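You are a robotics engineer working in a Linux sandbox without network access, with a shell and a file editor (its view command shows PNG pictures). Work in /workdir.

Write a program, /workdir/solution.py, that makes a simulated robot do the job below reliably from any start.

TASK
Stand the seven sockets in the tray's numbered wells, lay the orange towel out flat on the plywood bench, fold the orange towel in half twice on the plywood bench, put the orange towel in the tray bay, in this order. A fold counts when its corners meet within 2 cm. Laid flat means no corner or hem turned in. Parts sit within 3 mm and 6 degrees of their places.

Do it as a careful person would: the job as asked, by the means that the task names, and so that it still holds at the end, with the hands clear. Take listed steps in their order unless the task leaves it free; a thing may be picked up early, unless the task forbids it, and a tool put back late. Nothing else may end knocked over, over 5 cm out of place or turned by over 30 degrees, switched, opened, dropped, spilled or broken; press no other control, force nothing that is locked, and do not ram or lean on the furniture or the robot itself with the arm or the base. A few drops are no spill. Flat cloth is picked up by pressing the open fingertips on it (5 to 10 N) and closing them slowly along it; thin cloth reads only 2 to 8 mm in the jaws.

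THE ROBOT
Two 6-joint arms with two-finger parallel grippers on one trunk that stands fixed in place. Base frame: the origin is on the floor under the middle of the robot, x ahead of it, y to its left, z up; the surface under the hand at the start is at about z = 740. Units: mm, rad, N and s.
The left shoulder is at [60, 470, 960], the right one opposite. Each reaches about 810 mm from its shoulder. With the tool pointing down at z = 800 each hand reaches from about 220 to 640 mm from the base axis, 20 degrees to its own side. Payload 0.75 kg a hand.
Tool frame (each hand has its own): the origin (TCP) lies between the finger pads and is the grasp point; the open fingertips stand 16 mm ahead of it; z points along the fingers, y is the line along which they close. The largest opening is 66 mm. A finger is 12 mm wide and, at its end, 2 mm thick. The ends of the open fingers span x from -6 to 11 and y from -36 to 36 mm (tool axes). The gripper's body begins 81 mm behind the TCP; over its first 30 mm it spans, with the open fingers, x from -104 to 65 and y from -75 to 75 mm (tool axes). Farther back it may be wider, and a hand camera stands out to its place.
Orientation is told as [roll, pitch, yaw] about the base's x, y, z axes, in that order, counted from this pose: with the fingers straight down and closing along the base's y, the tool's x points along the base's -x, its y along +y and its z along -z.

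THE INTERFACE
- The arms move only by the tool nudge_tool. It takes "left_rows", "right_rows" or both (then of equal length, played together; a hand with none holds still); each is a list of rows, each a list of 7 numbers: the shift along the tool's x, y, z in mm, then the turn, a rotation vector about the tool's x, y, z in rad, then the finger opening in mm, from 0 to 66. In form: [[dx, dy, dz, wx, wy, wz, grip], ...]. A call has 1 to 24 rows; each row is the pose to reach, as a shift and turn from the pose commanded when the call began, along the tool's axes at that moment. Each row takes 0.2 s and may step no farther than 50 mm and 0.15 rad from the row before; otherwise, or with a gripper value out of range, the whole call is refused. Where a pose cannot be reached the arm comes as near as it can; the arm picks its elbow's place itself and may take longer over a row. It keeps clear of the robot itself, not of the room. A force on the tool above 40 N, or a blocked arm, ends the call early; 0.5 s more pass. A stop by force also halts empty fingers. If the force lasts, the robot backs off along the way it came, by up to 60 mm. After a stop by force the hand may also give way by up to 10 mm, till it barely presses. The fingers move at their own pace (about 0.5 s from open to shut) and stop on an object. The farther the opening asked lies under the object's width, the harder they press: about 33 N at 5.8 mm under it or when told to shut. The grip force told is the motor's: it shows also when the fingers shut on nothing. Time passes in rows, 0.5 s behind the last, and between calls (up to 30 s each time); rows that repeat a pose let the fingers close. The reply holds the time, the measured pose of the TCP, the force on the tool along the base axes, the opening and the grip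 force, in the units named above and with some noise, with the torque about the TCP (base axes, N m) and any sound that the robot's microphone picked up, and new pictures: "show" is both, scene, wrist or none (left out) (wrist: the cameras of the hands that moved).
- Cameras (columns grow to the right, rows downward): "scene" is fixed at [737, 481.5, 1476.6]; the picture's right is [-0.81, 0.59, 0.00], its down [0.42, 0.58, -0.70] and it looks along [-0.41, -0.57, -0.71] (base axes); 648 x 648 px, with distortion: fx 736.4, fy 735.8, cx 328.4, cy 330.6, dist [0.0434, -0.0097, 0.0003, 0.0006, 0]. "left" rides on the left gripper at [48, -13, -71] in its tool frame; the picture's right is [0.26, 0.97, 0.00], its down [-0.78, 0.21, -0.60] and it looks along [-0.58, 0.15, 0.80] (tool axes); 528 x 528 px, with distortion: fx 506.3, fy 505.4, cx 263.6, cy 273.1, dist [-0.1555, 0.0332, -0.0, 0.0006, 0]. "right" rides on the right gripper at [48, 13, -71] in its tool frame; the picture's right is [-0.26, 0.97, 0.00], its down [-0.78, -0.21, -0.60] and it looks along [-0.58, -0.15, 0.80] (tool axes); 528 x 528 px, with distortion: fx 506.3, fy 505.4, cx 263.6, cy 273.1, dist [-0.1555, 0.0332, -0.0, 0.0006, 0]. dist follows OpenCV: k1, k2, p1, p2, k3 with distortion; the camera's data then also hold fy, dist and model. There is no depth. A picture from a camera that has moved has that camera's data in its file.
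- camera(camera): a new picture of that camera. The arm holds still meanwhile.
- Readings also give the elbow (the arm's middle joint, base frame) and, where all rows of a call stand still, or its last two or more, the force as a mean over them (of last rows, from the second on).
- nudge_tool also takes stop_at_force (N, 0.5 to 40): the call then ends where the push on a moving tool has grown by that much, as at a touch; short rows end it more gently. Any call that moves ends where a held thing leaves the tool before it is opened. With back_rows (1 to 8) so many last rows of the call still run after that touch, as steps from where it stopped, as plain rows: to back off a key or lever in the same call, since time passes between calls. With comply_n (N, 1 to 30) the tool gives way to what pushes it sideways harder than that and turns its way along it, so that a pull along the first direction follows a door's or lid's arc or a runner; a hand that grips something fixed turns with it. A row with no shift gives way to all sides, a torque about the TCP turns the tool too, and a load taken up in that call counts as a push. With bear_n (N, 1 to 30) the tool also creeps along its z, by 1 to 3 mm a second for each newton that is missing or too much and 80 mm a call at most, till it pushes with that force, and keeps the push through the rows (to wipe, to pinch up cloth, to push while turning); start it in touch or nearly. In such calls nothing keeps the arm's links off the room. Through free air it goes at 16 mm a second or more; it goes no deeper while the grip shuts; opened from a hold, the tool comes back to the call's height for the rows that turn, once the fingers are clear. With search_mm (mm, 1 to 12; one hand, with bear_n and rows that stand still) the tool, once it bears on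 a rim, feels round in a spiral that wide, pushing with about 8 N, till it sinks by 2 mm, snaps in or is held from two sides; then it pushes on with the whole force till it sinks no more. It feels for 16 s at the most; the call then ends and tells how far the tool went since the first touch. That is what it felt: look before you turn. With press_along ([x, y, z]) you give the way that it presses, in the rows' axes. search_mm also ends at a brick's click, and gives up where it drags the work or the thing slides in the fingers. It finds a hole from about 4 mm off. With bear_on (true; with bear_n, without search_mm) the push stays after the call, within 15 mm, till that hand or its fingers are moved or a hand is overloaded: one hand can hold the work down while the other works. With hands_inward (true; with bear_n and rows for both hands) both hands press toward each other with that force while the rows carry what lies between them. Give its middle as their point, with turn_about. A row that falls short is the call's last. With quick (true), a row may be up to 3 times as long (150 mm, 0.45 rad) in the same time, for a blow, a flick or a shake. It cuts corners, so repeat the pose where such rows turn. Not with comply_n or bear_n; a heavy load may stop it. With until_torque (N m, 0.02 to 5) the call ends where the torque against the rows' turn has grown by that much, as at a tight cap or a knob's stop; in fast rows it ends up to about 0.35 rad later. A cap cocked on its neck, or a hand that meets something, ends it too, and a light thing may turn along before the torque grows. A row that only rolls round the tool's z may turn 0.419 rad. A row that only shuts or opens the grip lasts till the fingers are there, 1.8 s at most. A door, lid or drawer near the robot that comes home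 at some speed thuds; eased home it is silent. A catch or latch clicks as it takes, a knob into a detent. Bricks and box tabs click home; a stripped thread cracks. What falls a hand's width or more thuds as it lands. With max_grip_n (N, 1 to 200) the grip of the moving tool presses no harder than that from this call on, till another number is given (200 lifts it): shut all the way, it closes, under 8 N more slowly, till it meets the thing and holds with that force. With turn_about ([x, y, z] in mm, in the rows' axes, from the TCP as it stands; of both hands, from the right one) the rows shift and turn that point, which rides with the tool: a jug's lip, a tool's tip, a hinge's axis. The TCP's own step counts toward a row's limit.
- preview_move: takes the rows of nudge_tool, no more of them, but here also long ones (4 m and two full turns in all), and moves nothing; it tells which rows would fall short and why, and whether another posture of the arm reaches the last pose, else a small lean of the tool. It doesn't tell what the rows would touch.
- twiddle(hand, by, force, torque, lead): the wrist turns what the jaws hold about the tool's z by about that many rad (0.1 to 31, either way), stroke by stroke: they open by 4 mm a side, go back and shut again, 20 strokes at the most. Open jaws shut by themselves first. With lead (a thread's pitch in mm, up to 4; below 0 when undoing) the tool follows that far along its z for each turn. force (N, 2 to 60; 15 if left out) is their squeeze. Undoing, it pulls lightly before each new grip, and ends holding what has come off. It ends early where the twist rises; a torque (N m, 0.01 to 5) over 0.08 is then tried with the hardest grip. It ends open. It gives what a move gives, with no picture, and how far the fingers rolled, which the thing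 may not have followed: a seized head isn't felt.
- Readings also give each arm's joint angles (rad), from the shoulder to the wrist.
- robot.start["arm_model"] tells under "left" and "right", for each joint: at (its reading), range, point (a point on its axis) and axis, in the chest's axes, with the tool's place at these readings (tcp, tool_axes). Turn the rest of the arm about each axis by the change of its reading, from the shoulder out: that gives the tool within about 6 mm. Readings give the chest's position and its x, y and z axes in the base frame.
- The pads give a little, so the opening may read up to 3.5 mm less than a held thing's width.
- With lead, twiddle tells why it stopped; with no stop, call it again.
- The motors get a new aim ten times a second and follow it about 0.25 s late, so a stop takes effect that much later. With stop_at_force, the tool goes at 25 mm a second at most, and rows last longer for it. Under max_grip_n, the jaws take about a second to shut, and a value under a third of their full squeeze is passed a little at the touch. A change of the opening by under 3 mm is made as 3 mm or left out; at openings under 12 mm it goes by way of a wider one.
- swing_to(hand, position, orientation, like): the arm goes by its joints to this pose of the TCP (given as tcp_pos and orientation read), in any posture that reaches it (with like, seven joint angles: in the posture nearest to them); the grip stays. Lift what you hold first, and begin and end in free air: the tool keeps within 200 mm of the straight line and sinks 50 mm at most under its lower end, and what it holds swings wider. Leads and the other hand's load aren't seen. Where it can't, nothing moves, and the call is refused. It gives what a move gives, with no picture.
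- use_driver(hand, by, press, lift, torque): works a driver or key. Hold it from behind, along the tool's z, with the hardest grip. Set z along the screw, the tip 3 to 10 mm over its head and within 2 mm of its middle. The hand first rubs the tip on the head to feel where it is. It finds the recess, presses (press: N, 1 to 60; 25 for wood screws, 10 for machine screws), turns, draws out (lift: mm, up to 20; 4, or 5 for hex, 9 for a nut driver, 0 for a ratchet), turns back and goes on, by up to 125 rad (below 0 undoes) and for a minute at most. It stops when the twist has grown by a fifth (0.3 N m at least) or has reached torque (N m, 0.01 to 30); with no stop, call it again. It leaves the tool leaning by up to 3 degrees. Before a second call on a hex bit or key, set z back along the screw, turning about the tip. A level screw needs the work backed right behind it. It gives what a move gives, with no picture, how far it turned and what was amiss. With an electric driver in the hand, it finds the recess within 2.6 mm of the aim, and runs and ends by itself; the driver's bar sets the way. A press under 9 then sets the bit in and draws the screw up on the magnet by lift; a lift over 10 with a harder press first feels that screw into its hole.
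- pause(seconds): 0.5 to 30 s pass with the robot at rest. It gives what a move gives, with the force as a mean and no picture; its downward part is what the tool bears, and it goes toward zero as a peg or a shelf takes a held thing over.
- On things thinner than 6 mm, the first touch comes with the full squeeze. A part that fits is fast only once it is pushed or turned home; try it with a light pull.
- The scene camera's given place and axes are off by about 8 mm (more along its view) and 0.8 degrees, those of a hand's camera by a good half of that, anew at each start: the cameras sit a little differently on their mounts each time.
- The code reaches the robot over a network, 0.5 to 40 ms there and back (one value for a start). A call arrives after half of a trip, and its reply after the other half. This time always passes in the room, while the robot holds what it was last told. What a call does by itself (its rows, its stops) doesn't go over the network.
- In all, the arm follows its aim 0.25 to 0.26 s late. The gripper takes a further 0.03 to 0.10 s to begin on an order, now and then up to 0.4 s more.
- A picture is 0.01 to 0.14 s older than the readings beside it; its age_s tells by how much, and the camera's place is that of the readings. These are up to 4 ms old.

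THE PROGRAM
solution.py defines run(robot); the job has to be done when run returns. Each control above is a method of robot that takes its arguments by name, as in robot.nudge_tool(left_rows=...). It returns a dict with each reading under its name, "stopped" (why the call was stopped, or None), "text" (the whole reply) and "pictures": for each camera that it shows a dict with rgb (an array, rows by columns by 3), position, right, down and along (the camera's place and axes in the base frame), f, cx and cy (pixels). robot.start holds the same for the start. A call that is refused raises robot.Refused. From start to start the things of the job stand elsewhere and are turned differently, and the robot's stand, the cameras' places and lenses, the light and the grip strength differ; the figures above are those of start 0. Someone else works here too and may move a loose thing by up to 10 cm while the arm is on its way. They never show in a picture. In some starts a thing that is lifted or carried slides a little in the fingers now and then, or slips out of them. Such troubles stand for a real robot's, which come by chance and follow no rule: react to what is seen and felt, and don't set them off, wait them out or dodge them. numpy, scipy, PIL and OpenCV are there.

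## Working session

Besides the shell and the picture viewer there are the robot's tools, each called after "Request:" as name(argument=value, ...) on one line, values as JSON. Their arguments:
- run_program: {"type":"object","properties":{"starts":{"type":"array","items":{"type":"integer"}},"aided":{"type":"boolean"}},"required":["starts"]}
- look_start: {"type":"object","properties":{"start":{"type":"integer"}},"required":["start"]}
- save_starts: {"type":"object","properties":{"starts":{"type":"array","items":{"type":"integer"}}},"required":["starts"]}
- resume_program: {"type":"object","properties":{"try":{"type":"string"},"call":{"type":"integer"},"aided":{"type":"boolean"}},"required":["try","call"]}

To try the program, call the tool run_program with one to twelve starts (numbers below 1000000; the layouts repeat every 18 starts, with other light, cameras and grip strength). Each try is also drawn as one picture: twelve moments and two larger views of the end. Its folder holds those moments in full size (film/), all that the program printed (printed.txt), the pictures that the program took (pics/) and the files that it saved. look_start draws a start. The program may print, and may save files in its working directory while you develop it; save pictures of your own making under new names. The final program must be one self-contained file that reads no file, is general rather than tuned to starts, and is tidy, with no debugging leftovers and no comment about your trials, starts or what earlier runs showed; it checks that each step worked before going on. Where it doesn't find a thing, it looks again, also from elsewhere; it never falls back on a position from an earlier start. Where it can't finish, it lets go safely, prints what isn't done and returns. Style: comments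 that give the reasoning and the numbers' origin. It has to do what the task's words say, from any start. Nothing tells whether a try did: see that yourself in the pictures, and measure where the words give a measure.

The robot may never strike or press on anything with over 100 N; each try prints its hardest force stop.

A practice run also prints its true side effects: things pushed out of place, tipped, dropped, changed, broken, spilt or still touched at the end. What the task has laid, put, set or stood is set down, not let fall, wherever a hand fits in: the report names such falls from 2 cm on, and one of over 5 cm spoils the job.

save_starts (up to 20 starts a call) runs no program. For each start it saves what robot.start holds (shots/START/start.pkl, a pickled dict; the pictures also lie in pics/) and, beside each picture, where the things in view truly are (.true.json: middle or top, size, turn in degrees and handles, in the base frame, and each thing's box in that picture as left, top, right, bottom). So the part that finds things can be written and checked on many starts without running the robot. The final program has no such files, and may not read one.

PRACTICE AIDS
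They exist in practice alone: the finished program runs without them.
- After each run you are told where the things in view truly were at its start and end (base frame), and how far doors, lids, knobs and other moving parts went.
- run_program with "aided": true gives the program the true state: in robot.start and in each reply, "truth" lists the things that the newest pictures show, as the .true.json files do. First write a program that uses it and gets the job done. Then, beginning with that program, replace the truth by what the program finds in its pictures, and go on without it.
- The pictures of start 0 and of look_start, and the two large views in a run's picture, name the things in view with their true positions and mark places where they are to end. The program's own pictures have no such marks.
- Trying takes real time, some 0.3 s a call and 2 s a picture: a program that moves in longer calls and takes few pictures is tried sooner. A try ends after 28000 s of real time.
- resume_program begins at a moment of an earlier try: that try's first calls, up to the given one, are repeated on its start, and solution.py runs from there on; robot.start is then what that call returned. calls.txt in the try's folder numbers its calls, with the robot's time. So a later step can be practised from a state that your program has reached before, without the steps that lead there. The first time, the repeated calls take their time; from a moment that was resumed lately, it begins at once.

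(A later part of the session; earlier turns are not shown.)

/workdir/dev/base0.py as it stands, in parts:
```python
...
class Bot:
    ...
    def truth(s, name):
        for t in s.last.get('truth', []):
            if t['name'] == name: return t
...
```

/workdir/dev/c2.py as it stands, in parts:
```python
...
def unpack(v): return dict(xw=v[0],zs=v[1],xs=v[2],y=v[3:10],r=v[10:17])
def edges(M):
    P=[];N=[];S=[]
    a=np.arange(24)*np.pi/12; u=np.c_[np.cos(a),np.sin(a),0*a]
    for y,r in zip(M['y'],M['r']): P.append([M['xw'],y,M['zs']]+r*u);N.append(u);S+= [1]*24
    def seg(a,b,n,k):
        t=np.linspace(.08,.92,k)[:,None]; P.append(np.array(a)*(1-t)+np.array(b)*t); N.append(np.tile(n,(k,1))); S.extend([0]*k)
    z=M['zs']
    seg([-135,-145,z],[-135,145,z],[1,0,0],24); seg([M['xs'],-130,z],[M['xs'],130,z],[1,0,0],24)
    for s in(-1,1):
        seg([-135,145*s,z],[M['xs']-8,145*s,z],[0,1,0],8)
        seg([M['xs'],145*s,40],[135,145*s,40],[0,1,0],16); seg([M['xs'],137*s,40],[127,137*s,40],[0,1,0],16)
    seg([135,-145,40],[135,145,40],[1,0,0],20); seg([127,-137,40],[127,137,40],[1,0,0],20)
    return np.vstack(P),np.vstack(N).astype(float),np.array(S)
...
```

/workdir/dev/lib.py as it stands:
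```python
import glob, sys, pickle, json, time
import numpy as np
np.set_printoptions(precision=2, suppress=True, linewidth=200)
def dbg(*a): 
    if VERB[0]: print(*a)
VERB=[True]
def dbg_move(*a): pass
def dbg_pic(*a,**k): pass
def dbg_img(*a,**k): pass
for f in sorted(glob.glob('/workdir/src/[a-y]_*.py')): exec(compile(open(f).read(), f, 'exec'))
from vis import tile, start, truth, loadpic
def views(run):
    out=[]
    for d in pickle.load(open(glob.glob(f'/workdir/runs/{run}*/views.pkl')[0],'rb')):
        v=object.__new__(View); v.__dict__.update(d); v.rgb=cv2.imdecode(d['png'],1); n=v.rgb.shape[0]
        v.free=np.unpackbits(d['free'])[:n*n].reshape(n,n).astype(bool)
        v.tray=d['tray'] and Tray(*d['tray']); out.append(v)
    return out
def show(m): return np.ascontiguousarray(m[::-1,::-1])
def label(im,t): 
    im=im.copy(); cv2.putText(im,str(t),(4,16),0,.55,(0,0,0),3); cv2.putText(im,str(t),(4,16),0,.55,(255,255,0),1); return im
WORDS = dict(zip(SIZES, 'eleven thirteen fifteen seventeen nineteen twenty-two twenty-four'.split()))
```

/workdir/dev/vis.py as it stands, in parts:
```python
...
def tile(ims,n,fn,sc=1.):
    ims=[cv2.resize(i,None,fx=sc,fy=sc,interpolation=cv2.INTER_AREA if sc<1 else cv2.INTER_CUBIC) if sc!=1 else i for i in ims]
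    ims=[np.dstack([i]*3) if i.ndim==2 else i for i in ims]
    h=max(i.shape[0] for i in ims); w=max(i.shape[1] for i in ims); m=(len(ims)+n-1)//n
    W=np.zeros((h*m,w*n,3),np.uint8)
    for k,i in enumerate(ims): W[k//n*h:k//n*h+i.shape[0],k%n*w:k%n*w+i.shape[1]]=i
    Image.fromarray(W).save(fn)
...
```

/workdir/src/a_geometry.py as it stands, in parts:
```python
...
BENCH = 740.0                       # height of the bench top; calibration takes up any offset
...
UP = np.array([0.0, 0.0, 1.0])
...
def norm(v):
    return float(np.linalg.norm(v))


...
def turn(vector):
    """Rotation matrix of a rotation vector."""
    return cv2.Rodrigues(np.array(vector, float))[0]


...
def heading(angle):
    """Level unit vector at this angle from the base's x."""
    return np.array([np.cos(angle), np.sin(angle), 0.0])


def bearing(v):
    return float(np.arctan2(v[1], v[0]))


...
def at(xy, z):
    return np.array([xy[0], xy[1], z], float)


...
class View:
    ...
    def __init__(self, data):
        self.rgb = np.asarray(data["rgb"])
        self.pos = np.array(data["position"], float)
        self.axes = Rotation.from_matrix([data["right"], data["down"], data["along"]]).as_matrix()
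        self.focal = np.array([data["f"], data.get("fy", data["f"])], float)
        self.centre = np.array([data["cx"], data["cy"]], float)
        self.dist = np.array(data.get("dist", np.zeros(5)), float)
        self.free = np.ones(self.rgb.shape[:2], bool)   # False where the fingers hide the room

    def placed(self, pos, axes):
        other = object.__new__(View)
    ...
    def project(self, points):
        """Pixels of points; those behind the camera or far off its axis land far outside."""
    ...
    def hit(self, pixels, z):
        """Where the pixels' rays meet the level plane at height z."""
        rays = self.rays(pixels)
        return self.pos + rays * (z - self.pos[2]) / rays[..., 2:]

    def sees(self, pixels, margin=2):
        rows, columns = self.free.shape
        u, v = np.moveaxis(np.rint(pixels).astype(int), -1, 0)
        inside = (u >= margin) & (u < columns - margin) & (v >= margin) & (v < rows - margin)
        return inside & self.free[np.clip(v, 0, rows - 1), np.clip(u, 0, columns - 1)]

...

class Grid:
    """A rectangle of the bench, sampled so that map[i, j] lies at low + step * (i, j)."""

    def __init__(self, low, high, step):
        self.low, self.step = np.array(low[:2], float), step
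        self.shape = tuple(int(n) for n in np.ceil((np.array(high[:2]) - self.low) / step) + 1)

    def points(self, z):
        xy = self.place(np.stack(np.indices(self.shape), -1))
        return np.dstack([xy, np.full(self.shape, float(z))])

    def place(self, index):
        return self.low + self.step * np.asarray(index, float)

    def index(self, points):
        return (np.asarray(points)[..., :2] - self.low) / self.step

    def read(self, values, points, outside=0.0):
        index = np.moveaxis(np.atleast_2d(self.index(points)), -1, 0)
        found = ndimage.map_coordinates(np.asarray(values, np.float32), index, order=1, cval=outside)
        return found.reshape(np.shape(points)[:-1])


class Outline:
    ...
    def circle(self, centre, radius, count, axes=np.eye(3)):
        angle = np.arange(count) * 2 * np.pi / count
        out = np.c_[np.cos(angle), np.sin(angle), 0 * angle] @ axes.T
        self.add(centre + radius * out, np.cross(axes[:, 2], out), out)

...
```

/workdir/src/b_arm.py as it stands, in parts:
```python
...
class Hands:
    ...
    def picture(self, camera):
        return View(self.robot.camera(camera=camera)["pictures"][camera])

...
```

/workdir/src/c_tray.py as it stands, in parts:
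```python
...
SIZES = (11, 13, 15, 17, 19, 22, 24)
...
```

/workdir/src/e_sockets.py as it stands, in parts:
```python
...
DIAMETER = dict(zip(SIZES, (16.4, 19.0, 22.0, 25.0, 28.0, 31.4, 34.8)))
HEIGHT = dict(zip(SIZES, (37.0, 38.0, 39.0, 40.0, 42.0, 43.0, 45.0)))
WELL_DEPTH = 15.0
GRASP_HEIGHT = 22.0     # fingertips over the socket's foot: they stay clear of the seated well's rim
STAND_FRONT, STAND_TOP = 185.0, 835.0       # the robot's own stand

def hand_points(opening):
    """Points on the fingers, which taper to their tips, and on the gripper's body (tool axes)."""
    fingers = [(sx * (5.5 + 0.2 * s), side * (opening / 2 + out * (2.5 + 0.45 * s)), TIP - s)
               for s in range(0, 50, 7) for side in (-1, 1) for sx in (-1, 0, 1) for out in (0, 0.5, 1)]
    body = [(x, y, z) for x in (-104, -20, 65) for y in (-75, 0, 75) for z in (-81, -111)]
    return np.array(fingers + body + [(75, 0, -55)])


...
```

View /tmp/o.png

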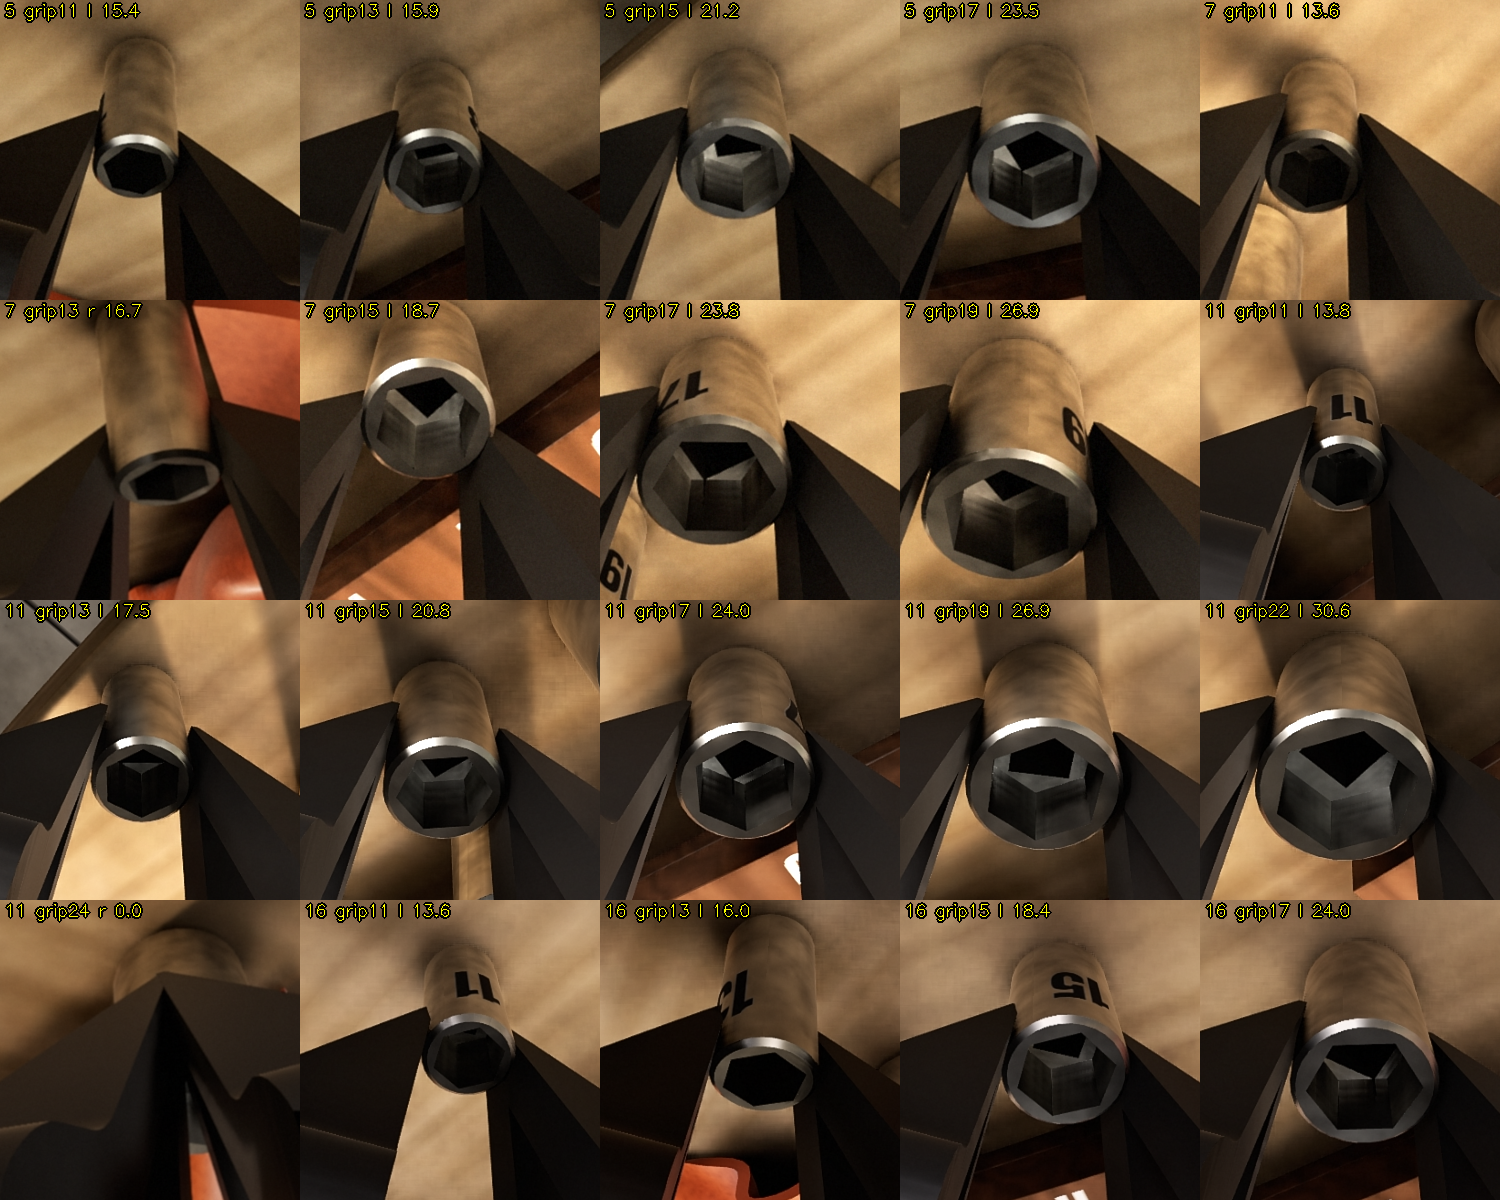

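```bash
cd /workdir/dev; cat > v2.py <<'E'
from lib import *
ims=[]
for s,tags in ((5,('pre17','high15')),(7,('pre19','high13')),(11,('pre22','high22')),(16,('pre24','high17'))):
    for v in views(f'009_start{s}'):
        if v.tag in tags:
            c=v.rgb[10:210,180:380] if 'pre' in v.tag else v.rgb[60:340,130:410]
            c=(255*(c/255.)**0.7).astype(np.uint8)
            ims.append(label(cv2.resize(c,(400,400),interpolation=cv2.INTER_CUBIC),f'{s} {v.tag}'))
for s in (5,7,11,16):
    ims+=[label(cv2.resize(v.rgb,(400,400),interpolation=cv2.INTER_AREA),f'{s} {v.cam}') for v in views(f'009_start{s}') if v.tag=='survey'][1:3]
tile(ims,4,'/tmp/o.png')
E
python3 v2.py
```

```text
(no output)
```

View /tmp/o.png

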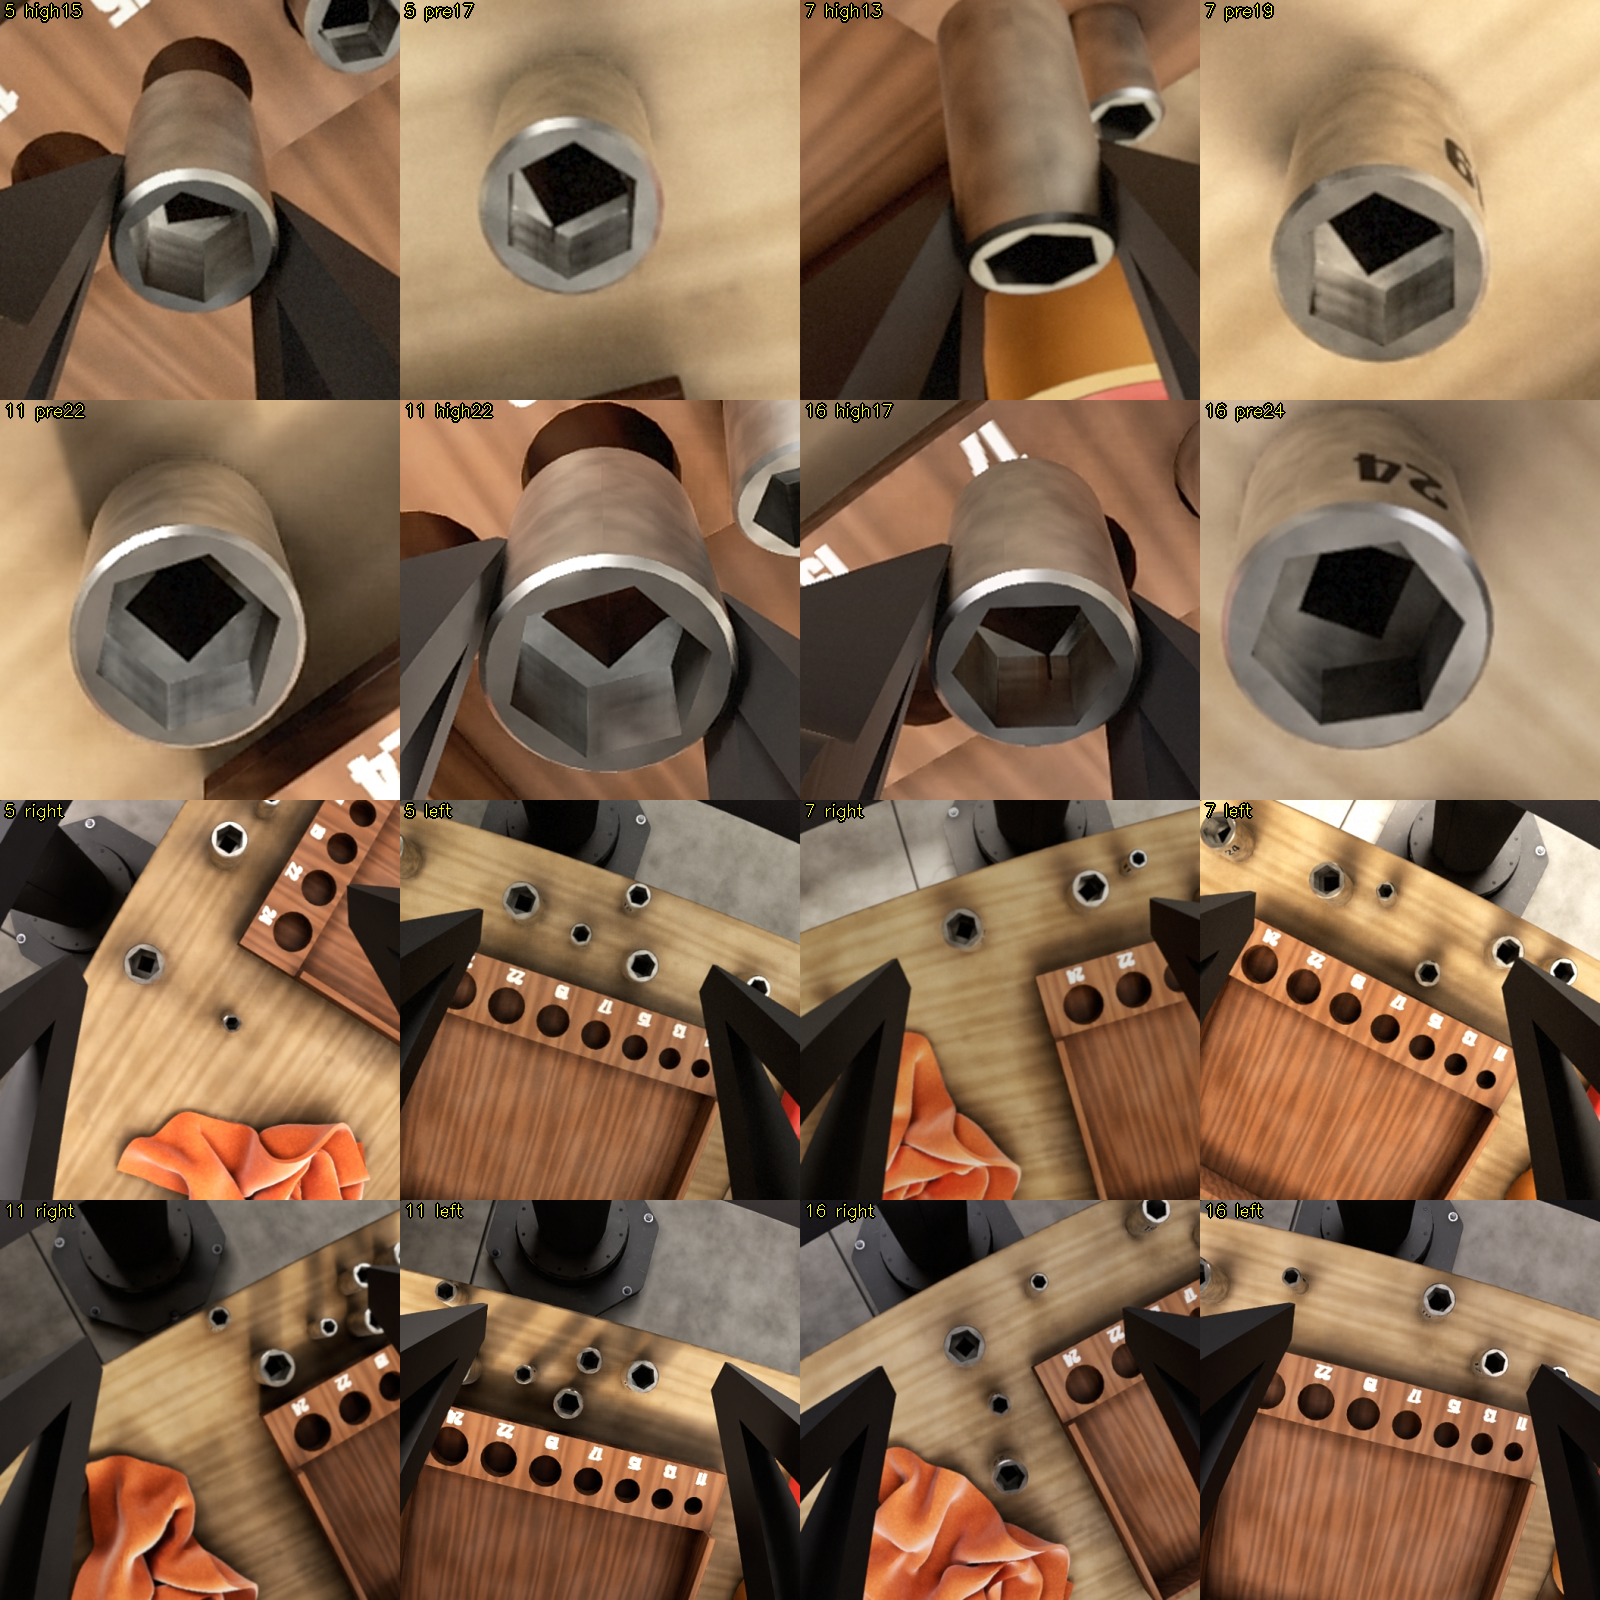

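```bash
cd /workdir; python3 - <<'E'
s=open('src/e_sockets.py').read()
a=s.index('def hand_points')
s=s[:a]+'''class Socket:
    """A socket's size and pose: the middle of its foot, and axes whose z points to its mouth."""

    def __init__(self, size, foot, axes=np.eye(3), score=0.0):
        self.size, self.foot, self.axes, self.score = size, np.array(foot, float), axes, score
        self.radius, self.height = DIAMETER[size] / 2, HEIGHT[size]

    @property
    def top(self):
        return self.foot + self.height * self.axes[:, 2]

    @property
    def tilt(self):
        return float(np.arccos(np.clip(self.axes[2, 2], -1, 1)))

    def carried(self, old, new):
        """This socket after the hand that holds it has gone from one pose to another."""
        spin = new[1] @ old[1].T
        return Socket(self.size, new[0] + spin @ (self.foot - old[0]), spin @ self.axes, self.score)

    def outline(self, eye):
        """The edges that show from eye, about the middle of the mouth: points and directions."""
        r, h, c = self.radius, self.height, CHAMFER
        sight = self.axes.T @ (eye - self.top)
        angle = np.arange(36) * np.pi / 18
        out, along = np.c_[np.cos(angle), np.sin(angle), 0 * angle], np.c_[-np.sin(angle), np.cos(angle), 0 * angle]
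        near = out @ sight > r
        edges = [(r * out - c * UP, along, (out + UP) @ sight > r), (r * out - h * UP, along, near | (sight[2] < -h))]
        if sight[2] > 0:
            flat = np.pi / 3 * (np.arange(36) // 6)
            side = np.c_[-np.sin(flat), np.cos(flat), 0 * flat]
            slide = (np.arange(36) % 6 - 2.5)[:, None] / 6
            edges += [((r - c) * out, along, ...),
                      ((self.size + HEX_PLAY) / 2 * (np.cross(side, UP) + slide * side), side, ...)]
        if norm(sight[:2]) > 1.5 * r:
            for graze in np.array([-1, 1]) * np.arccos(r / norm(sight[:2])):
                line = r * heading(bearing(sight) + graze) - np.linspace(0.15, 0.95, 9)[:, None] * h * UP
                edges.append((line, np.tile(UP, (9, 1)), ...))
        return tuple(np.vstack([edge[k][edge[2]] for edge in edges]) @ self.axes.T for k in (0, 1))

    def fitted(self, view, shifts, turns, blurs=(3.0, 2.0, 1.4, 1.0, 1.0, 1.0), count=300):
        """The pose nearby whose edges run best along those in the picture.

        shifts and turns list the ways in which the pose is unsure, each as long as the doubt.
        Polished steel mirrors its surroundings, so only the edges' direction counts, not their
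        sign. The search draws poses at random and closes in on the best (cross-entropy method).
        """
        random = np.random.default_rng(0)
        ways = np.array([[*shift, 0, 0, 0] for shift in shifts] + [[0, 0, 0, *spin] for spin in turns])
        mean, spread, socket = np.zeros(len(ways) + 1), np.diag([1.0] * len(ways) + [0.6]), self
        for blur in blurs:
            points, along = socket.outline(view.pos)
            draws = random.normal(size=(count, len(mean))) @ spread.T
            draws[0] = 0
            steps = draws[:, :-1] @ ways + np.outer(draws[:, -1], np.r_[0, 0, 0, socket.axes[:, 2]])
            spins = Rotation.from_rotvec(steps[:, 3:]).as_matrix()
            # Only the hexagon shows a turn about the axis; the silhouette must not turn with it.
            tilts = Rotation.from_rotvec(draws[:, :-1] @ ways[:, 3:]).as_matrix()
            inner = (np.linalg.norm(points, axis=1) < self.radius - CHAMFER - 0.01)[None, :, None]
            moved, ahead = (np.where(inner, p @ spins.swapaxes(1, 2), p @ tilts.swapaxes(1, 2))
                            + socket.top + steps[:, None, :3] for p in (points, points + 0.3 * along))
            scores = view.agreement(moved, ahead, blur)
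            order = np.argsort(0.002 * ((mean + draws)[:, :-1] ** 2).sum(1) - scores)[:count // 10]
            weights = np.linspace(1, 0.1, len(order)) ** 2
            best = np.average(draws[order], 0, weights)
            spread = np.linalg.cholesky(1.2 * np.cov(draws[order].T, aweights=weights) + 0.04 * spread @ spread.T)
            mean, step = mean + best, np.average(steps[order], 0, weights)
            axes = turn(step[3:]) @ socket.axes
            socket = Socket(self.size, socket.top + step[:3] - self.height * axes[:, 2], axes, scores[order[0]])
        return socket


'''+s[a:]
s=s.replace("WELL_DEPTH = 15.0\n","CHAMFER, HEX_PLAY, WELL_DEPTH = 1.0, 0.4, 14.2\n")
open('src/e_sockets.py','w').write(s)
s=open('src/a_geometry.py').read()
s=s.replace('''        self.free = np.ones(self.rgb.shape[:2], bool)   # False where the fingers hide the room
''','''        self.free = np.ones(self.rgb.shape[:2], bool)   # False where the fingers hide the room
        self.edge_maps = {}
''')
s=s.replace('''class Grid:''','''    def edges(self, blur):
        """Each pixel's edge as a complex number: strength (0 to 1) and its normal's angle doubled."""
        if blur not in self.edge_maps:
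            r, g, b = cv2.split(cv2.GaussianBlur(np.log(self.rgb + np.float32(20)), (0, 0), blur))
            slopes = [cv2.Sobel(c, -1, 1, 0) + 1j * cv2.Sobel(c, -1, 0, 1) for c in ((r + g + b) / 3, r - b)]
            doubled = (slopes[0] ** 2 + 2 * slopes[1] ** 2) * (blur / 8) ** 2
            strength = np.sqrt(np.abs(doubled)) + 1e-6
            self.edge_maps[blur] = doubled / (strength * (strength + 0.03))
        return self.edge_maps[blur]

    def agreement(self, points, ahead, blur):
        """How well rows of model edges (from points to ahead) lie on the picture's: -1 to 1."""
        pixels, edges = self.project(points), self.edges(blur)
        normal = (self.project(ahead) - pixels) @ [1j, -1]
        u, v = np.moveaxis(pixels.astype(np.float32), -1, 0)
        found = cv2.remap(np.dstack([edges.real, edges.imag]).astype(np.float32), u, v, cv2.INTER_LINEAR) @ [1, 1j]
        return ((found * normal.conj() ** 2).real / (np.abs(normal) ** 2 + 1e-9) * self.sees(pixels)).mean(-1)


class Grid:''').replace("0, 1)\n\n\n    def edges","0, 1)\n\n    def edges")
open('src/a_geometry.py','w').write(s)
s=open('dev/lib.py').read()
s=s.replace("n=v.rgb.shape[0]","n=v.rgb.shape[0]; v.edge_maps={}")
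s+='''
def mine(v,p):
    T=v.truth['call-out tray']['centre']; return v.tray.place(p[0]-T[0],p[1]-T[1],p[2]-BENCH)
def sock(v,z): return v.truth[WORDS[z]+' millimetre socket']
def dots(im,v,P,col=(0,255,0),r=12,k=1,off=(0,0)):
    for p in v.project(P):
        if abs(p).max()<2000: cv2.circle(im,(int(((p[0]-off[0]+.5)*k-.5)*16),int(((p[1]-off[1]+.5)*k-.5)*16)),r,col,-1,cv2.LINE_AA,4)
def crop_socket(v,s,text='',n=300):
    P=s.outline(v.pos)[0]+s.top; px=v.project(P); c=(px.max(0)+px.min(0))/2; w=int(max(np.ptp(px,axis=0).max()*1.25,40)); o=(c-w/2).astype(int)
    im=cv2.getRectSubPix(v.rgb,(w,w),(o[0]+(w-1)/2,o[1]+(w-1)/2)); im=cv2.resize((255*(im/255.)**.7).astype(np.uint8),(n,n),interpolation=cv2.INTER_CUBIC)
    dots(im,v,P,k=n/w,off=o,r=16); return label(im,text)
'''
open('dev/lib.py','w').write(s)
E
cd dev; cat > s2.py <<'E'
from lib import *
ims=[]
for st in (5,7,11,16):
    V=views(f'009_start{st}'); held=None
    for v in V:
        if v.tag[:3] not in('pre','gri','hig'): continue
        z=int(v.tag[-2:]); p,R,gap=v.poses[v.cam]; t0=time.time()
        if v.tag.startswith('pre'):
            s0=Socket(z,at(mine(v,sock(v,z)['centre']),BENCH)); s=s0.fitted(v,np.diag([3,3,1.]),[]); s=s.fitted(v,np.diag([.5,.5,.5]),[],(1.4,1,1,1))
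            print(st,v.tag,s.foot-s0.foot,round(s.score,2),round(time.time()-t0,2)); pre=s
            if s.score<.2: continue
        elif gap>5:
            s0=pre if v.tag.startswith('grip') else held.carried(hp,(p,R))
            s=s0.fitted(v,[R[:,0]*2,R[:,1]*1.5,R[:,2]*2],[R[:,0]*.03,R[:,1]*.06],(4.,3.,2.,1.4,1.4,1.4,1.4,1.4))
            print(st,v.tag,'top',R.T@(s.top-s0.top),'foot',R.T@(s.foot-s0.foot),'in hand',R.T@(s.foot-p),'tilt',np.degrees(R.T@np.cross(s0.axes[:,2],s.axes[:,2]))[:2],round(s.score,2),round(time.time()-t0,2)); held,hp=s,(p,R)
        else: continue
        ims.append(crop_socket(v,s,f'{st} {v.tag} {s.score:.2f}',260))
tile(ims[::2][:30],6,'/tmp/o.png')
E
python3 s2.py
```

```text
5 pre11 [-1.6   0.2  -0.46] 0.71 0.11
5 grip11 top [-0.61  1.92  1.45] foot [0.52 1.19 1.19] in hand [ 9.56 -0.98 37.85] tilt [1.1 1.8] 0.7 0.08
5 high11 top [-0.41  0.47  0.92] foot [-1.86  0.7   1.24] in hand [ 7.7  -0.28 39.09] tilt [-0.35 -2.3 ] 0.8 0.08
5 pre13 [ 0.93  0.27 -2.11] 0.68 0.1
5 grip13 top [ 0.68 -0.25 -0.2 ] foot [ 1.59 -0.51 -0.21] in hand [ 1.22 -0.49 39.15] tilt [0.39 1.37] 0.71 0.08
5 high13 top [-0.39  0.08  0.57] foot [-2.14  0.19  0.58] in hand [-0.92 -0.3  39.73] tilt [-0.16 -2.63] 0.75 0.09
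5 pre15 [ 0.49 -0.2  -1.1 ] 0.66 0.11
5 grip15 top [-0.13 -0.14  0.97] foot [ 0.81 -0.38  0.96] in hand [ 2.06 -0.35 39.22] tilt [0.35 1.38] 0.68 0.1
5 high15 top [ 0.09  0.1  -0.17] foot [-1.03  0.34 -0.16] in hand [ 1.03 -0.02 39.06] tilt [-0.35 -1.65] 0.8 0.1
5 pre17 [ 1.23  0.03 -1.22] 0.66 0.09
5 grip17 top [ 0.2  -0.21 -0.58] foot [ 0.61 -0.27 -0.58] in hand [ 1.34 -0.16 39.73] tilt [0.08 0.59] 0.74 0.08
5 pre19 [ 1.33  0.66 -0.44] 0.08 0.09
5 pre22 [-3.51  4.12 -0.07] 0.09 0.09
5 pre24 [ 4.32 -3.97 -0.22] 0.05 0.09
7 pre11 [-0.14 -0.06 -1.93] 0.69 0.09
7 grip11 top [-0.94  0.02  0.7 ] foot [-1.06  0.33  0.7 ] in hand [-3.27  0.42 39.03] tilt [-0.47 -0.19] 0.71 0.08
7 high11 top [0.   0.43 0.08] foot [-0.33  0.43  0.07] in hand [-3.61  0.85 39.1 ] tilt [-0.01 -0.52] 0.73 0.08
7 pre13 [ 0.78 -0.12 -1.94] 0.74 0.09
7 grip13 top [-0.3   0.65 -0.26] foot [-0.32  1.04 -0.25] in hand [15.19  0.32 34.14] tilt [-0.51 -0.05] 0.77 0.07
7 high13 top [ 0.22 -0.92 -0.52] foot [ 0.13 -1.27 -0.47] in hand [15.32 -0.96 33.67] tilt [ 0.47 -0.16] 0.8 0.08
7 pre15 [ 0.92 -1.65 -1.63] 0.73 0.09
7 grip15 top [ 2.14  1.36 -0.43] foot [ 1.89  1.28 -0.42] in hand [ 6.76  0.6  43.18] tilt [ 0.11 -0.37] 0.72 0.08
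7 high15 top [-0.29 -0.3   0.53] foot [-0.18 -0.42  0.53] in hand [ 6.58  0.18 43.71] tilt [0.18 0.16] 0.75 0.08
7 pre17 [ 1.11 -1.22 -1.25] 0.69 0.09
7 grip17 top [-0.36 -0.93  0.17] foot [ 0.08 -1.24  0.17] in hand [-1.72 -0.02 37.79] tilt [0.44 0.63] 0.71 0.08
7 high17 top [-0.11  0.3  -0.07] foot [-0.5   0.3  -0.07] in hand [-2.22  0.29 37.72] tilt [ 0.   -0.56] 0.79 0.08
7 pre19 [-1.04  0.11 -2.2 ] 0.67 0.09
7 grip19 top [ 0.05  1.63 -0.44] foot [ 0.4   1.2  -0.47] in hand [-2.7   0.08 35.76] tilt [0.58 0.49] 0.7 0.08
7 pre22 [ 2.08 19.04  0.84] 0.27 0.1
7 pre24 [-8.69  0.33 -0.4 ] 0.08 0.09
11 pre11 [ 1.09 -0.26 -1.93] 0.72 0.09
11 grip11 top [-0.23 -1.73  0.27] foot [-1.15 -1.63  0.27] in hand [-1.69  0.28 40.08] tilt [-0.15 -1.43] 0.68 0.08
11 high11 top [-0.73  0.18 -0.12] foot [-0.74 -0.02 -0.12] in hand [-2.44  0.26 39.96] tilt [ 0.3  -0.01] 0.75 0.08
11 pre13 [ 2.01 -0.98 -2.26] 0.71 0.09
11 grip13 top [-0.79 -0.36 -0.65] foot [-0.    0.04 -0.66] in hand [-0.63  0.45 39.89] tilt [-0.61  1.19] 0.72 0.08
11 high13 top [-0.57  0.16  0.64] foot [-1.82  0.07  0.65] in hand [-2.44  0.52 40.54] tilt [ 0.14 -1.88] 0.76 0.08
11 pre15 [ 1.2 -0.6 -1.3] 0.7 0.09
11 grip15 top [-0.19  1.82  0.12] foot [-0.27  1.22  0.12] in hand [-2.28  0.14 38.25] tilt [ 0.89 -0.12] 0.74 0.08
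11 high15 top [ 0.14 -0.03 -0.09] foot [ 0.09 -0.55 -0.1 ] in hand [-2.19 -0.41 38.15] tilt [ 0.76 -0.08] 0.75 0.08
11 pre17 [ 2.19  0.42 -0.98] 0.79 0.09
11 grip17 top [-0.04  1.66  0.06] foot [0.01 1.34 0.05] in hand [-1.04  0.06 39.17] tilt [0.46 0.07] 0.78 0.09
11 high17 top [-0.18 -0.32  0.68] foot [-0.19 -0.62  0.68] in hand [-1.24 -0.56 39.85] tilt [ 0.43 -0.02] 0.79 0.08
11 pre19 [ 2.3   0.07 -2.05] 0.71 0.09
11 grip19 top [-0.6   0.75  0.35] foot [-1.09  0.86  0.34] in hand [-1.48  0.4  40.32] tilt [-0.15 -0.67] 0.74 0.08
11 high19 top [-0.21 -0.12  0.17] foot [-0.28 -0.05  0.17] in hand [-1.76  0.36 40.49] tilt [-0.11 -0.1 ] 0.77 0.08
11 pre22 [ 1.37 -0.5  -1.71] 0.77 0.09
11 grip22 top [-0.38  0.9  -0.52] foot [-0.83  1.19 -0.53] in hand [-0.74  0.92 39.01] tilt [-0.39 -0.61] 0.75 0.08
11 high22 top [ 0.39 -0.17 -0.01] foot [ 0.37 -0.45 -0.01] in hand [-0.37  0.47 39.  ] tilt [ 0.37 -0.04] 0.78 0.08
11 pre24 [ 1.28  1.02 -2.36] 0.76 0.1
16 pre11 [-0.76  0.42 -1.97] 0.65 0.09
16 grip11 top [-0.99 -0.5   1.65] foot [-1.32 -1.03  1.65] in hand [ 0.82 -0.96 41.77] tilt [ 0.82 -0.5 ] 0.64 0.08
16 high11 top [ 0.39  0.02 -0.44] foot [ 0.39  0.   -0.44] in hand [ 1.2  -0.96 41.33] tilt [ 0.03 -0.01] 0.77 0.08
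16 pre13 [-1.72  0.08 -0.41] 0.72 0.09
16 grip13 top [-1.48  1.69  2.15] foot [-1.74  1.83  2.23] in hand [ 8.72 -0.65 38.23] tilt [-0.2  -0.41] 0.73 0.07
16 high13 top [-0.05 -0.17  0.25] foot [-0.24 -0.4   0.31] in hand [ 8.48 -1.05 38.54] tilt [ 0.33 -0.3 ] 0.8 0.07
16 pre15 [ 1.45 -0.41 -1.07] 0.67 0.09
16 grip15 top [-0.2  -1.38 -0.03] foot [ 0.14 -1.57 -0.04] in hand [ 0.44 -1.19 39.41] tilt [0.27 0.51] 0.7 0.08
16 high15 top [-0.66 -0.13  0.94] foot [-1.36  0.07  0.94] in hand [-0.93 -1.12 40.36] tilt [-0.29 -1.03] 0.76 0.08
16 pre17 [ 2.76 -0.91 -1.53] 0.71 0.09
16 grip17 top [ 0.15 -2.14 -0.48] foot [ 0.3  -1.8  -0.48] in hand [-0.53 -0.58 37.93] tilt [-0.49  0.22] 0.76 0.08
16 high17 top [-0.28 -0.17  0.53] foot [-0.8   0.34  0.53] in hand [-1.33 -0.24 38.46] tilt [-0.73 -0.75] 0.78 0.08
16 pre19 [-5.36  0.34 -2.19] 0.68 0.09
16 pre22 [-6.67  0.54 -2.35] 0.73 0.09
16 pre24 [-6.34 -0.08 -2.06] 0.69 0.09
```

View /tmp/o.png

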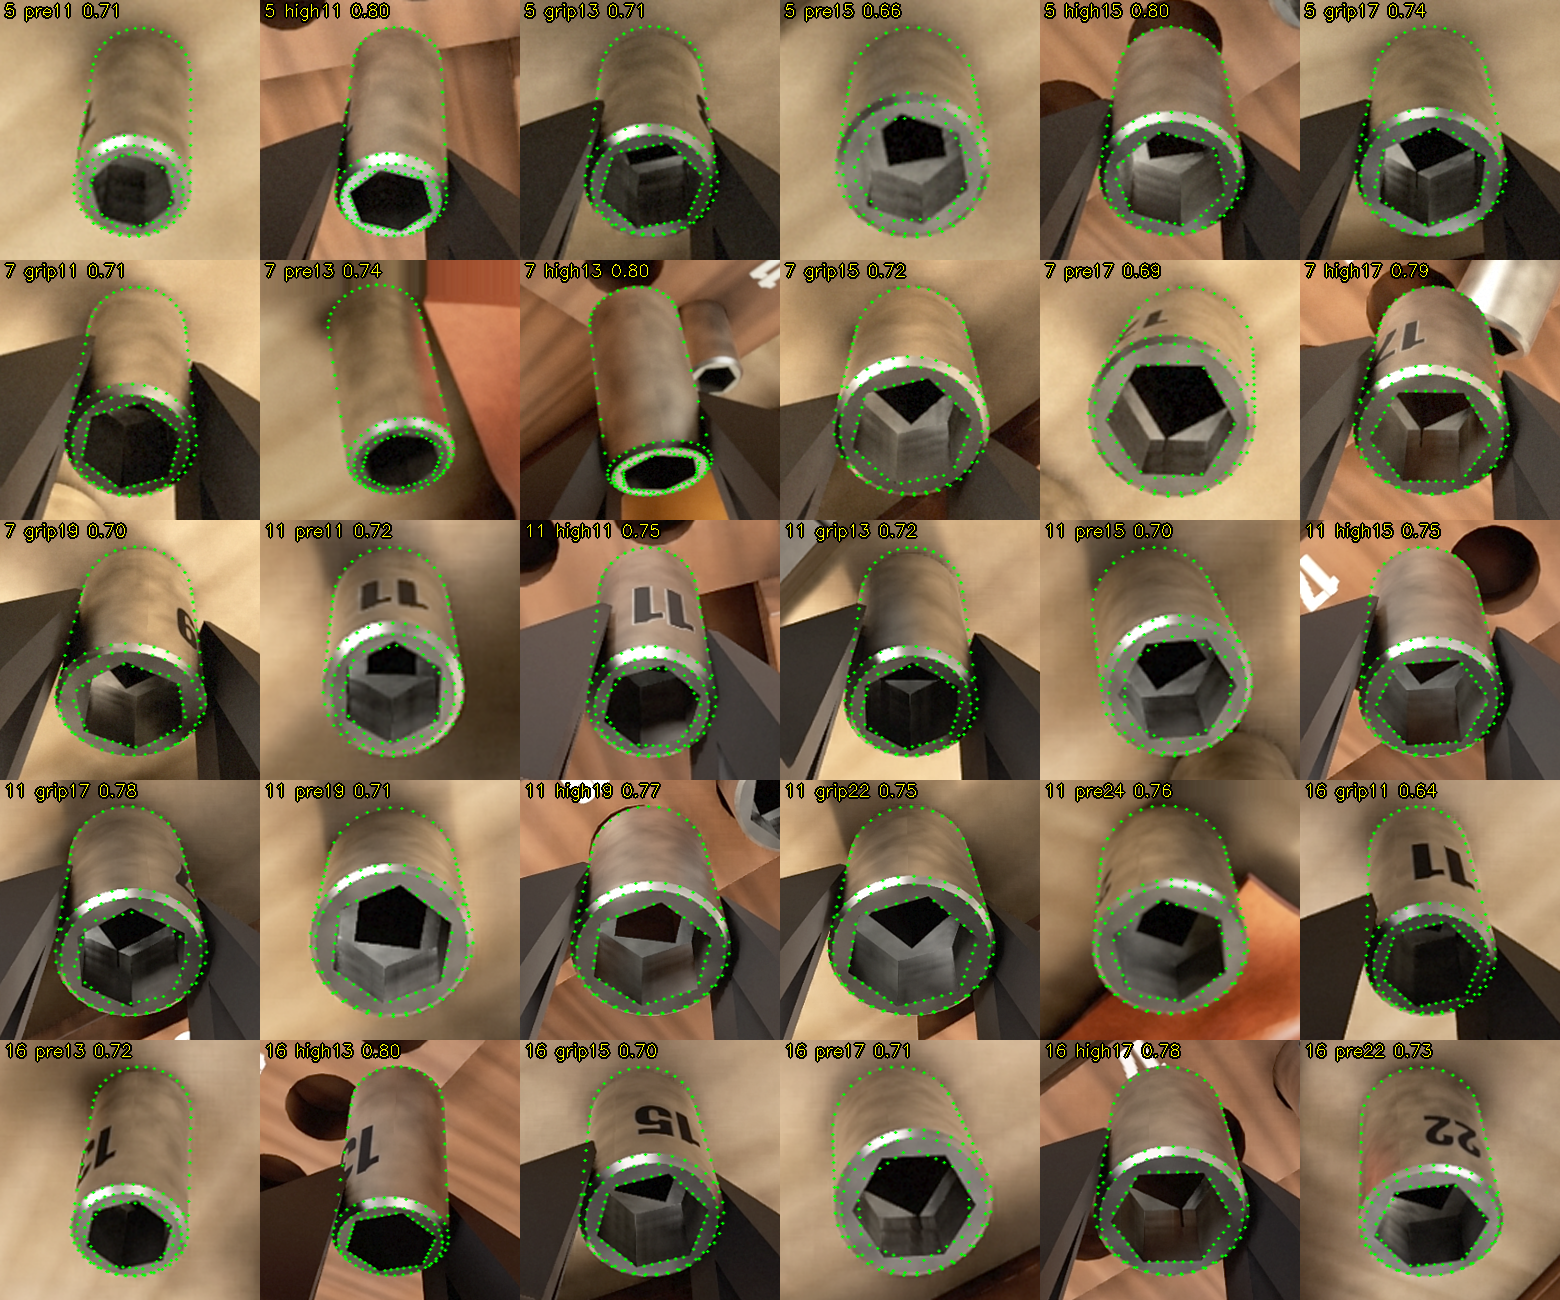

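```bash
cd /workdir/dev; cat > s3.py <<'E'
from lib import *
import lib
from scipy.optimize import minimize
D={z:[] for z in SIZES}
for st in (5,7,11,16):
    for v in views(f'009_start{st}'):
        if v.tag[:3]=='pre':
            z=int(v.tag[-2:]); s0=Socket(z,at(mine(v,sock(v,z)['centre']),BENCH)); pre=s=s0.fitted(v,np.diag([3,3,1.]),[]); s=s.fitted(v,np.diag([.5,.5,.5]),[],(1.4,1,1,1))
            if s.score>.5: D[z].append((v,s))
        elif v.tag[:4]=='grip' and v.poses[v.cam][2]>5:
            s=pre.fitted(v,np.diag([2,2,1.]),[]); s=s.fitted(v,np.diag([.5,.5,.5]),[],(1.4,1,1,1))
            if s.score>.5: D[z].append((v,s))
for z in SIZES:
    R=[]
    for v,s in D[z]:
        def f(x):
            lib.CHAMFER,lib.HEX_PLAY=x[4],x[5]; t=Socket(z,at(s.foot[:2]+x[:2],BENCH),turn(UP*x[6]/10)@s.axes); t.radius+=x[2]; t.height+=x[3]
            P,A=t.outline(v.pos); return -v.agreement((P+t.top)[None],(P+t.top+.3*A)[None],1.0)[0]
        x=np.r_[(v.hit(v.project(s.top),BENCH+s.height)-s.top)[:2],-.15,0,1,.3,0]
        for k in range(3):
            r=minimize(f,x,method='Nelder-Mead',options=dict(initial_simplex=np.vstack([x,x+np.eye(7)*.15]),maxfev=350)); x=r.x
        R.append([DIAMETER[z]+2*x[2],HEIGHT[z]+x[3],x[4],x[5],-r.fun])
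    print(z,len(R),np.median(R,0),np.std(R,0))
E
python3 s3.py; python3 - <<'E'
import sys; sys.path.insert(0,'/workdir/dev')
from lib import *
for z in SIZES:
    L=[truth(s).get(WORDS[z]+' millimetre socket') for s in range(18)]; L=[l for l in L if l]
    print(z,np.mean([l['size'] for l in L],0),np.min([l['size'] for l in L],0),np.max([l['size'] for l in L],0),np.mean([l['centre'][2] for l in L]))
E
```

```text
11 8 [16.06 36.99  0.99  0.03  0.64] [0.44 1.03 0.29 1.15 0.06]
13 8 [18.62 38.03  0.99 -0.17  0.69] [0.14 0.57 0.12 1.01 0.04]
15 8 [21.73 39.02  1.03 -0.07  0.68] [0.19 0.61 0.05 1.42 0.07]
17 8 [24.82 40.12  1.    0.07  0.68] [0.18 0.55 0.06 0.42 0.08]
19 5 [27.18 42.33  0.96 -0.44  0.7 ] [0.14 0.26 0.13 0.22 0.05]
22 3 [30.86 43.8   1.02 -0.46  0.69] [0.52 1.44 0.03 0.05 0.04]
24 2 [34.21 45.3   1.07 -0.4   0.66] [0.11 0.23 0.03 0.51 0.11]
11 [16. 17. 37.] [16. 17. 37.] [16. 17. 37.] 758.0
13 [19. 19. 38.] [19. 19. 38.] [19. 19. 38.] 759.0
15 [22. 22. 39.] [22. 22. 39.] [22. 22. 39.] 760.0
17 [25. 25. 40.] [25. 25. 40.] [25. 25. 40.] 760.0
19 [28. 28. 42.] [28. 28. 42.] [28. 28. 42.] 761.0
22 [31. 32. 43.] [31. 32. 43.] [31. 32. 43.] 762.0
24 [35. 35. 45.] [35. 35. 45.] [35. 35. 45.] 762.0
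```

```bash
cd /workdir/dev; cat > v2.py <<'E'
from lib import *
V=views('009_start11'); ims=[]
for v in V:
    if v.tag in('pre24','grip24'):
        im=v.rgb.copy(); print(v.tag,v.poses[v.cam], mine(v,sock(v,24)['centre']))
        p,R,g=v.poses[v.cam]; dots(im,v,p+hand_points(g)[:-19]@R.T,r=24)
        s=Socket(24,at(mine(V[-6],sock(V[0],24)['centre']),BENCH)); dots(im,v,s.outline(v.pos)[0]+s.top,(255,0,255))
        ims.append(im)
v=[v for v in V if v.tag=='grip22'][0]; im=v.rgb.copy(); p,R,g=v.poses[v.cam]; dots(im,v,p+hand_points(g)[:-19]@R.T,r=24); ims.append(im)
tile(ims,3,'/tmp/o.png')
E
python3 v2.py; grep -A9 "SIZE 24" ../runs/009_start11/log.txt | cut -c1-200; head -7 ../runs/009_start11/log.txt | grep -v mv;  grep -E "fingers|calibrated|left \[|right \[" ../runs/009_start{11,7,16}/log.txt | cut -c1-250
```

```text
pre24 (array([ 374.64, -218.78,  830.55]), array([[-0.77, -0.62,  0.16],
       [-0.61,  0.78,  0.13],
       [-0.2 ,  0.  , -0.98]]), 66.0) [ 384.73 -213.55  762.  ]
grip24 (array([ 385.34, -214.61,  777.3 ]), array([[-0.77, -0.62,  0.15],
       [-0.61,  0.78,  0.13],
       [-0.2 ,  0.01, -0.98]]), 0.0) [ 389.72 -197.55  762.  ]
[165 253s] SIZE 24 right 0.20
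[166 256s]    mv l tip [ 331.   395.  1008.3] goal-p [2.8 3.6 6.2] rot [0.4 0.1 0.1] F [ 1.2 -0.1  0.5] gap 66.00  
[167 258s]    mv r tip [ 377.2 -216.7  814.9] goal-p [ 1.9 -2.  -3.9] rot [-0.4  0.1 -0.1] F [-0.9 -0.5  1.4] gap 66.00  
[169 259s]    mv r tip [ 378.7 -218.6  790.6] goal-p [ 4.9 -0.1 -1.1] rot [ 0.2 -0.5 -0.1] F [-1.3 -1.9  0.6] gap 49.00  
[170 260s]    mv r tip [ 385.9 -215.3  775.3] goal-p [ 3.7  0.8 -0.7] rot [ 0.1 -0.3  0.3] F [-1.5 -1.1  0.8] gap 49.00  
[171 261s]    mv r tip [ 386.5 -213.3  762. ] goal-p [ 3.9  1.4 -0.7] rot [-0.1 -0.4  0.1] F [ 0.3 -0.7  1.2] gap 49.00  
[171 261s] pick err [-0.3 -0.7 -0. ]
[172 262s]    mv r tip [ 387.8 -212.6  761.6] goal-p [ 2.7  0.8 -0.4] rot [-0.2 -0.4  0.2] F [-2.5 -2.2  0.5] gap 0.00  
[173 262s] hold [ 6.5  0.4 36.7] 0.00
[174 263s]    mv r tip [ 385.3 -214.4  821.3] goal-p [4.9 2.4 9.9] rot [ 0.6 -1.2  0.1] F [-0.3  0.2 -1.5] gap 0.00  
[2 2s] tray 0.40 [560.5 125.  740. ] 0.00
../runs/009_start11/log.txt:[22 35s] fingers left [-0.6 -2.6 -5.4] 55 0.40 0.10
../runs/009_start11/log.txt:[36 63s] fingers right [ -3.9  -0.1 -16.2] 35 1.07 0.13
../runs/009_start11/log.txt:[36 63s] calibrated [551.6 122.5 740. ] 0.00 [0.5 0.9 0.7 1.  0.8 1.3 1.3 1.1 0.3 2.  2.6 1.  3.2 2.5 1.5] ['l', 'l', 'l', 'l', 'l', 'l', 'l', 'l', 'l', 'r', 'r', 'r', 'r', 'r', 'r']
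../runs/009_start11/log.txt:[36 63s] left [-0.6 -0.   0.3  2.4  1.5  2.2] [ 3.1  1.2 -0.2  0.7 -3.8 -3. ] [-0.1  0.  -0.1]
../runs/009_start11/log.txt:[36 63s] right [ 1.  -0.1 -0.3 -3.3 -1.2 -4.5] [-3.7 -9.3 17.1 -0.7  3.8 -4.1] [0.2 0.1 0.1]
../runs/009_start7/log.txt:[22 35s] fingers left [-6.2  4.6  1.2] 68 0.88 0.12
../runs/009_start7/log.txt:[38 66s] fingers right [-1.7 -6.9 -1.4] 67 0.48 0.13
../runs/009_start7/log.txt:[38 66s] calibrated [503.7  20.7 740. ] -0.00 [0.5 0.6 0.6 0.9 0.7 0.9 0.9 0.6 0.5 0.7 0.7 1.4 0.7 1.  1.3 0.3] ['l', 'l', 'l', 'l', 'l', 'l', 'l', 'l', 'l', 'r', 'r', 'r', 'r', 'r', 'r', 'r']
../runs/009_start7/log.txt:[38 66s] left [-0.2  0.3  0.2  0.6 -0.5 -0.3] [ 4.1 -0.6  0.6  0.6 -2.4 -2.1] [ 0.4 -0.   0. ]
../runs/009_start7/log.txt:[38 66s] right [ 0.6 -0.1 -0.3 -3.  -0.1 -3.4] [ 3.7  0.1 -0.2 -0.6  2.4 -0.6] [0.1 0.5 0.1]
../runs/009_start16/log.txt:[22 35s] fingers left [-4.8 -4.1 -1.3] 61 0.55 0.08
../runs/009_start16/log.txt:[36 64s] fingers right [ 0.8 -0.3 -3.8] 63 0.36 0.11
../runs/009_start16/log.txt:[36 64s] calibrated [500.9 120.9 740. ] 0.00 [0.9 0.6 0.8 0.8 0.8 1.  1.3 0.6 0.8 0.9 1.1 1.  1.  0.8 1.3] ['l', 'l', 'l', 'l', 'l', 'l', 'l', 'l', 'l', 'r', 'r', 'r', 'r', 'r', 'r']
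../runs/009_start16/log.txt:[36 64s] left [ 0.4  0.4  0.5 -2.2 -0.   0.3] [ 5.2 -0.2  0.4  0.1  1.3 -2.4] [-0.3  0.5 -0. ]
../runs/009_start16/log.txt:[36 64s] right [-0.3  0.4 -0.2  0.8  0.3 -5. ] [ 3.4 -0.  -0.1 -0.1 -1.3 -1.8] [-0.1  0.1  0.1]
```

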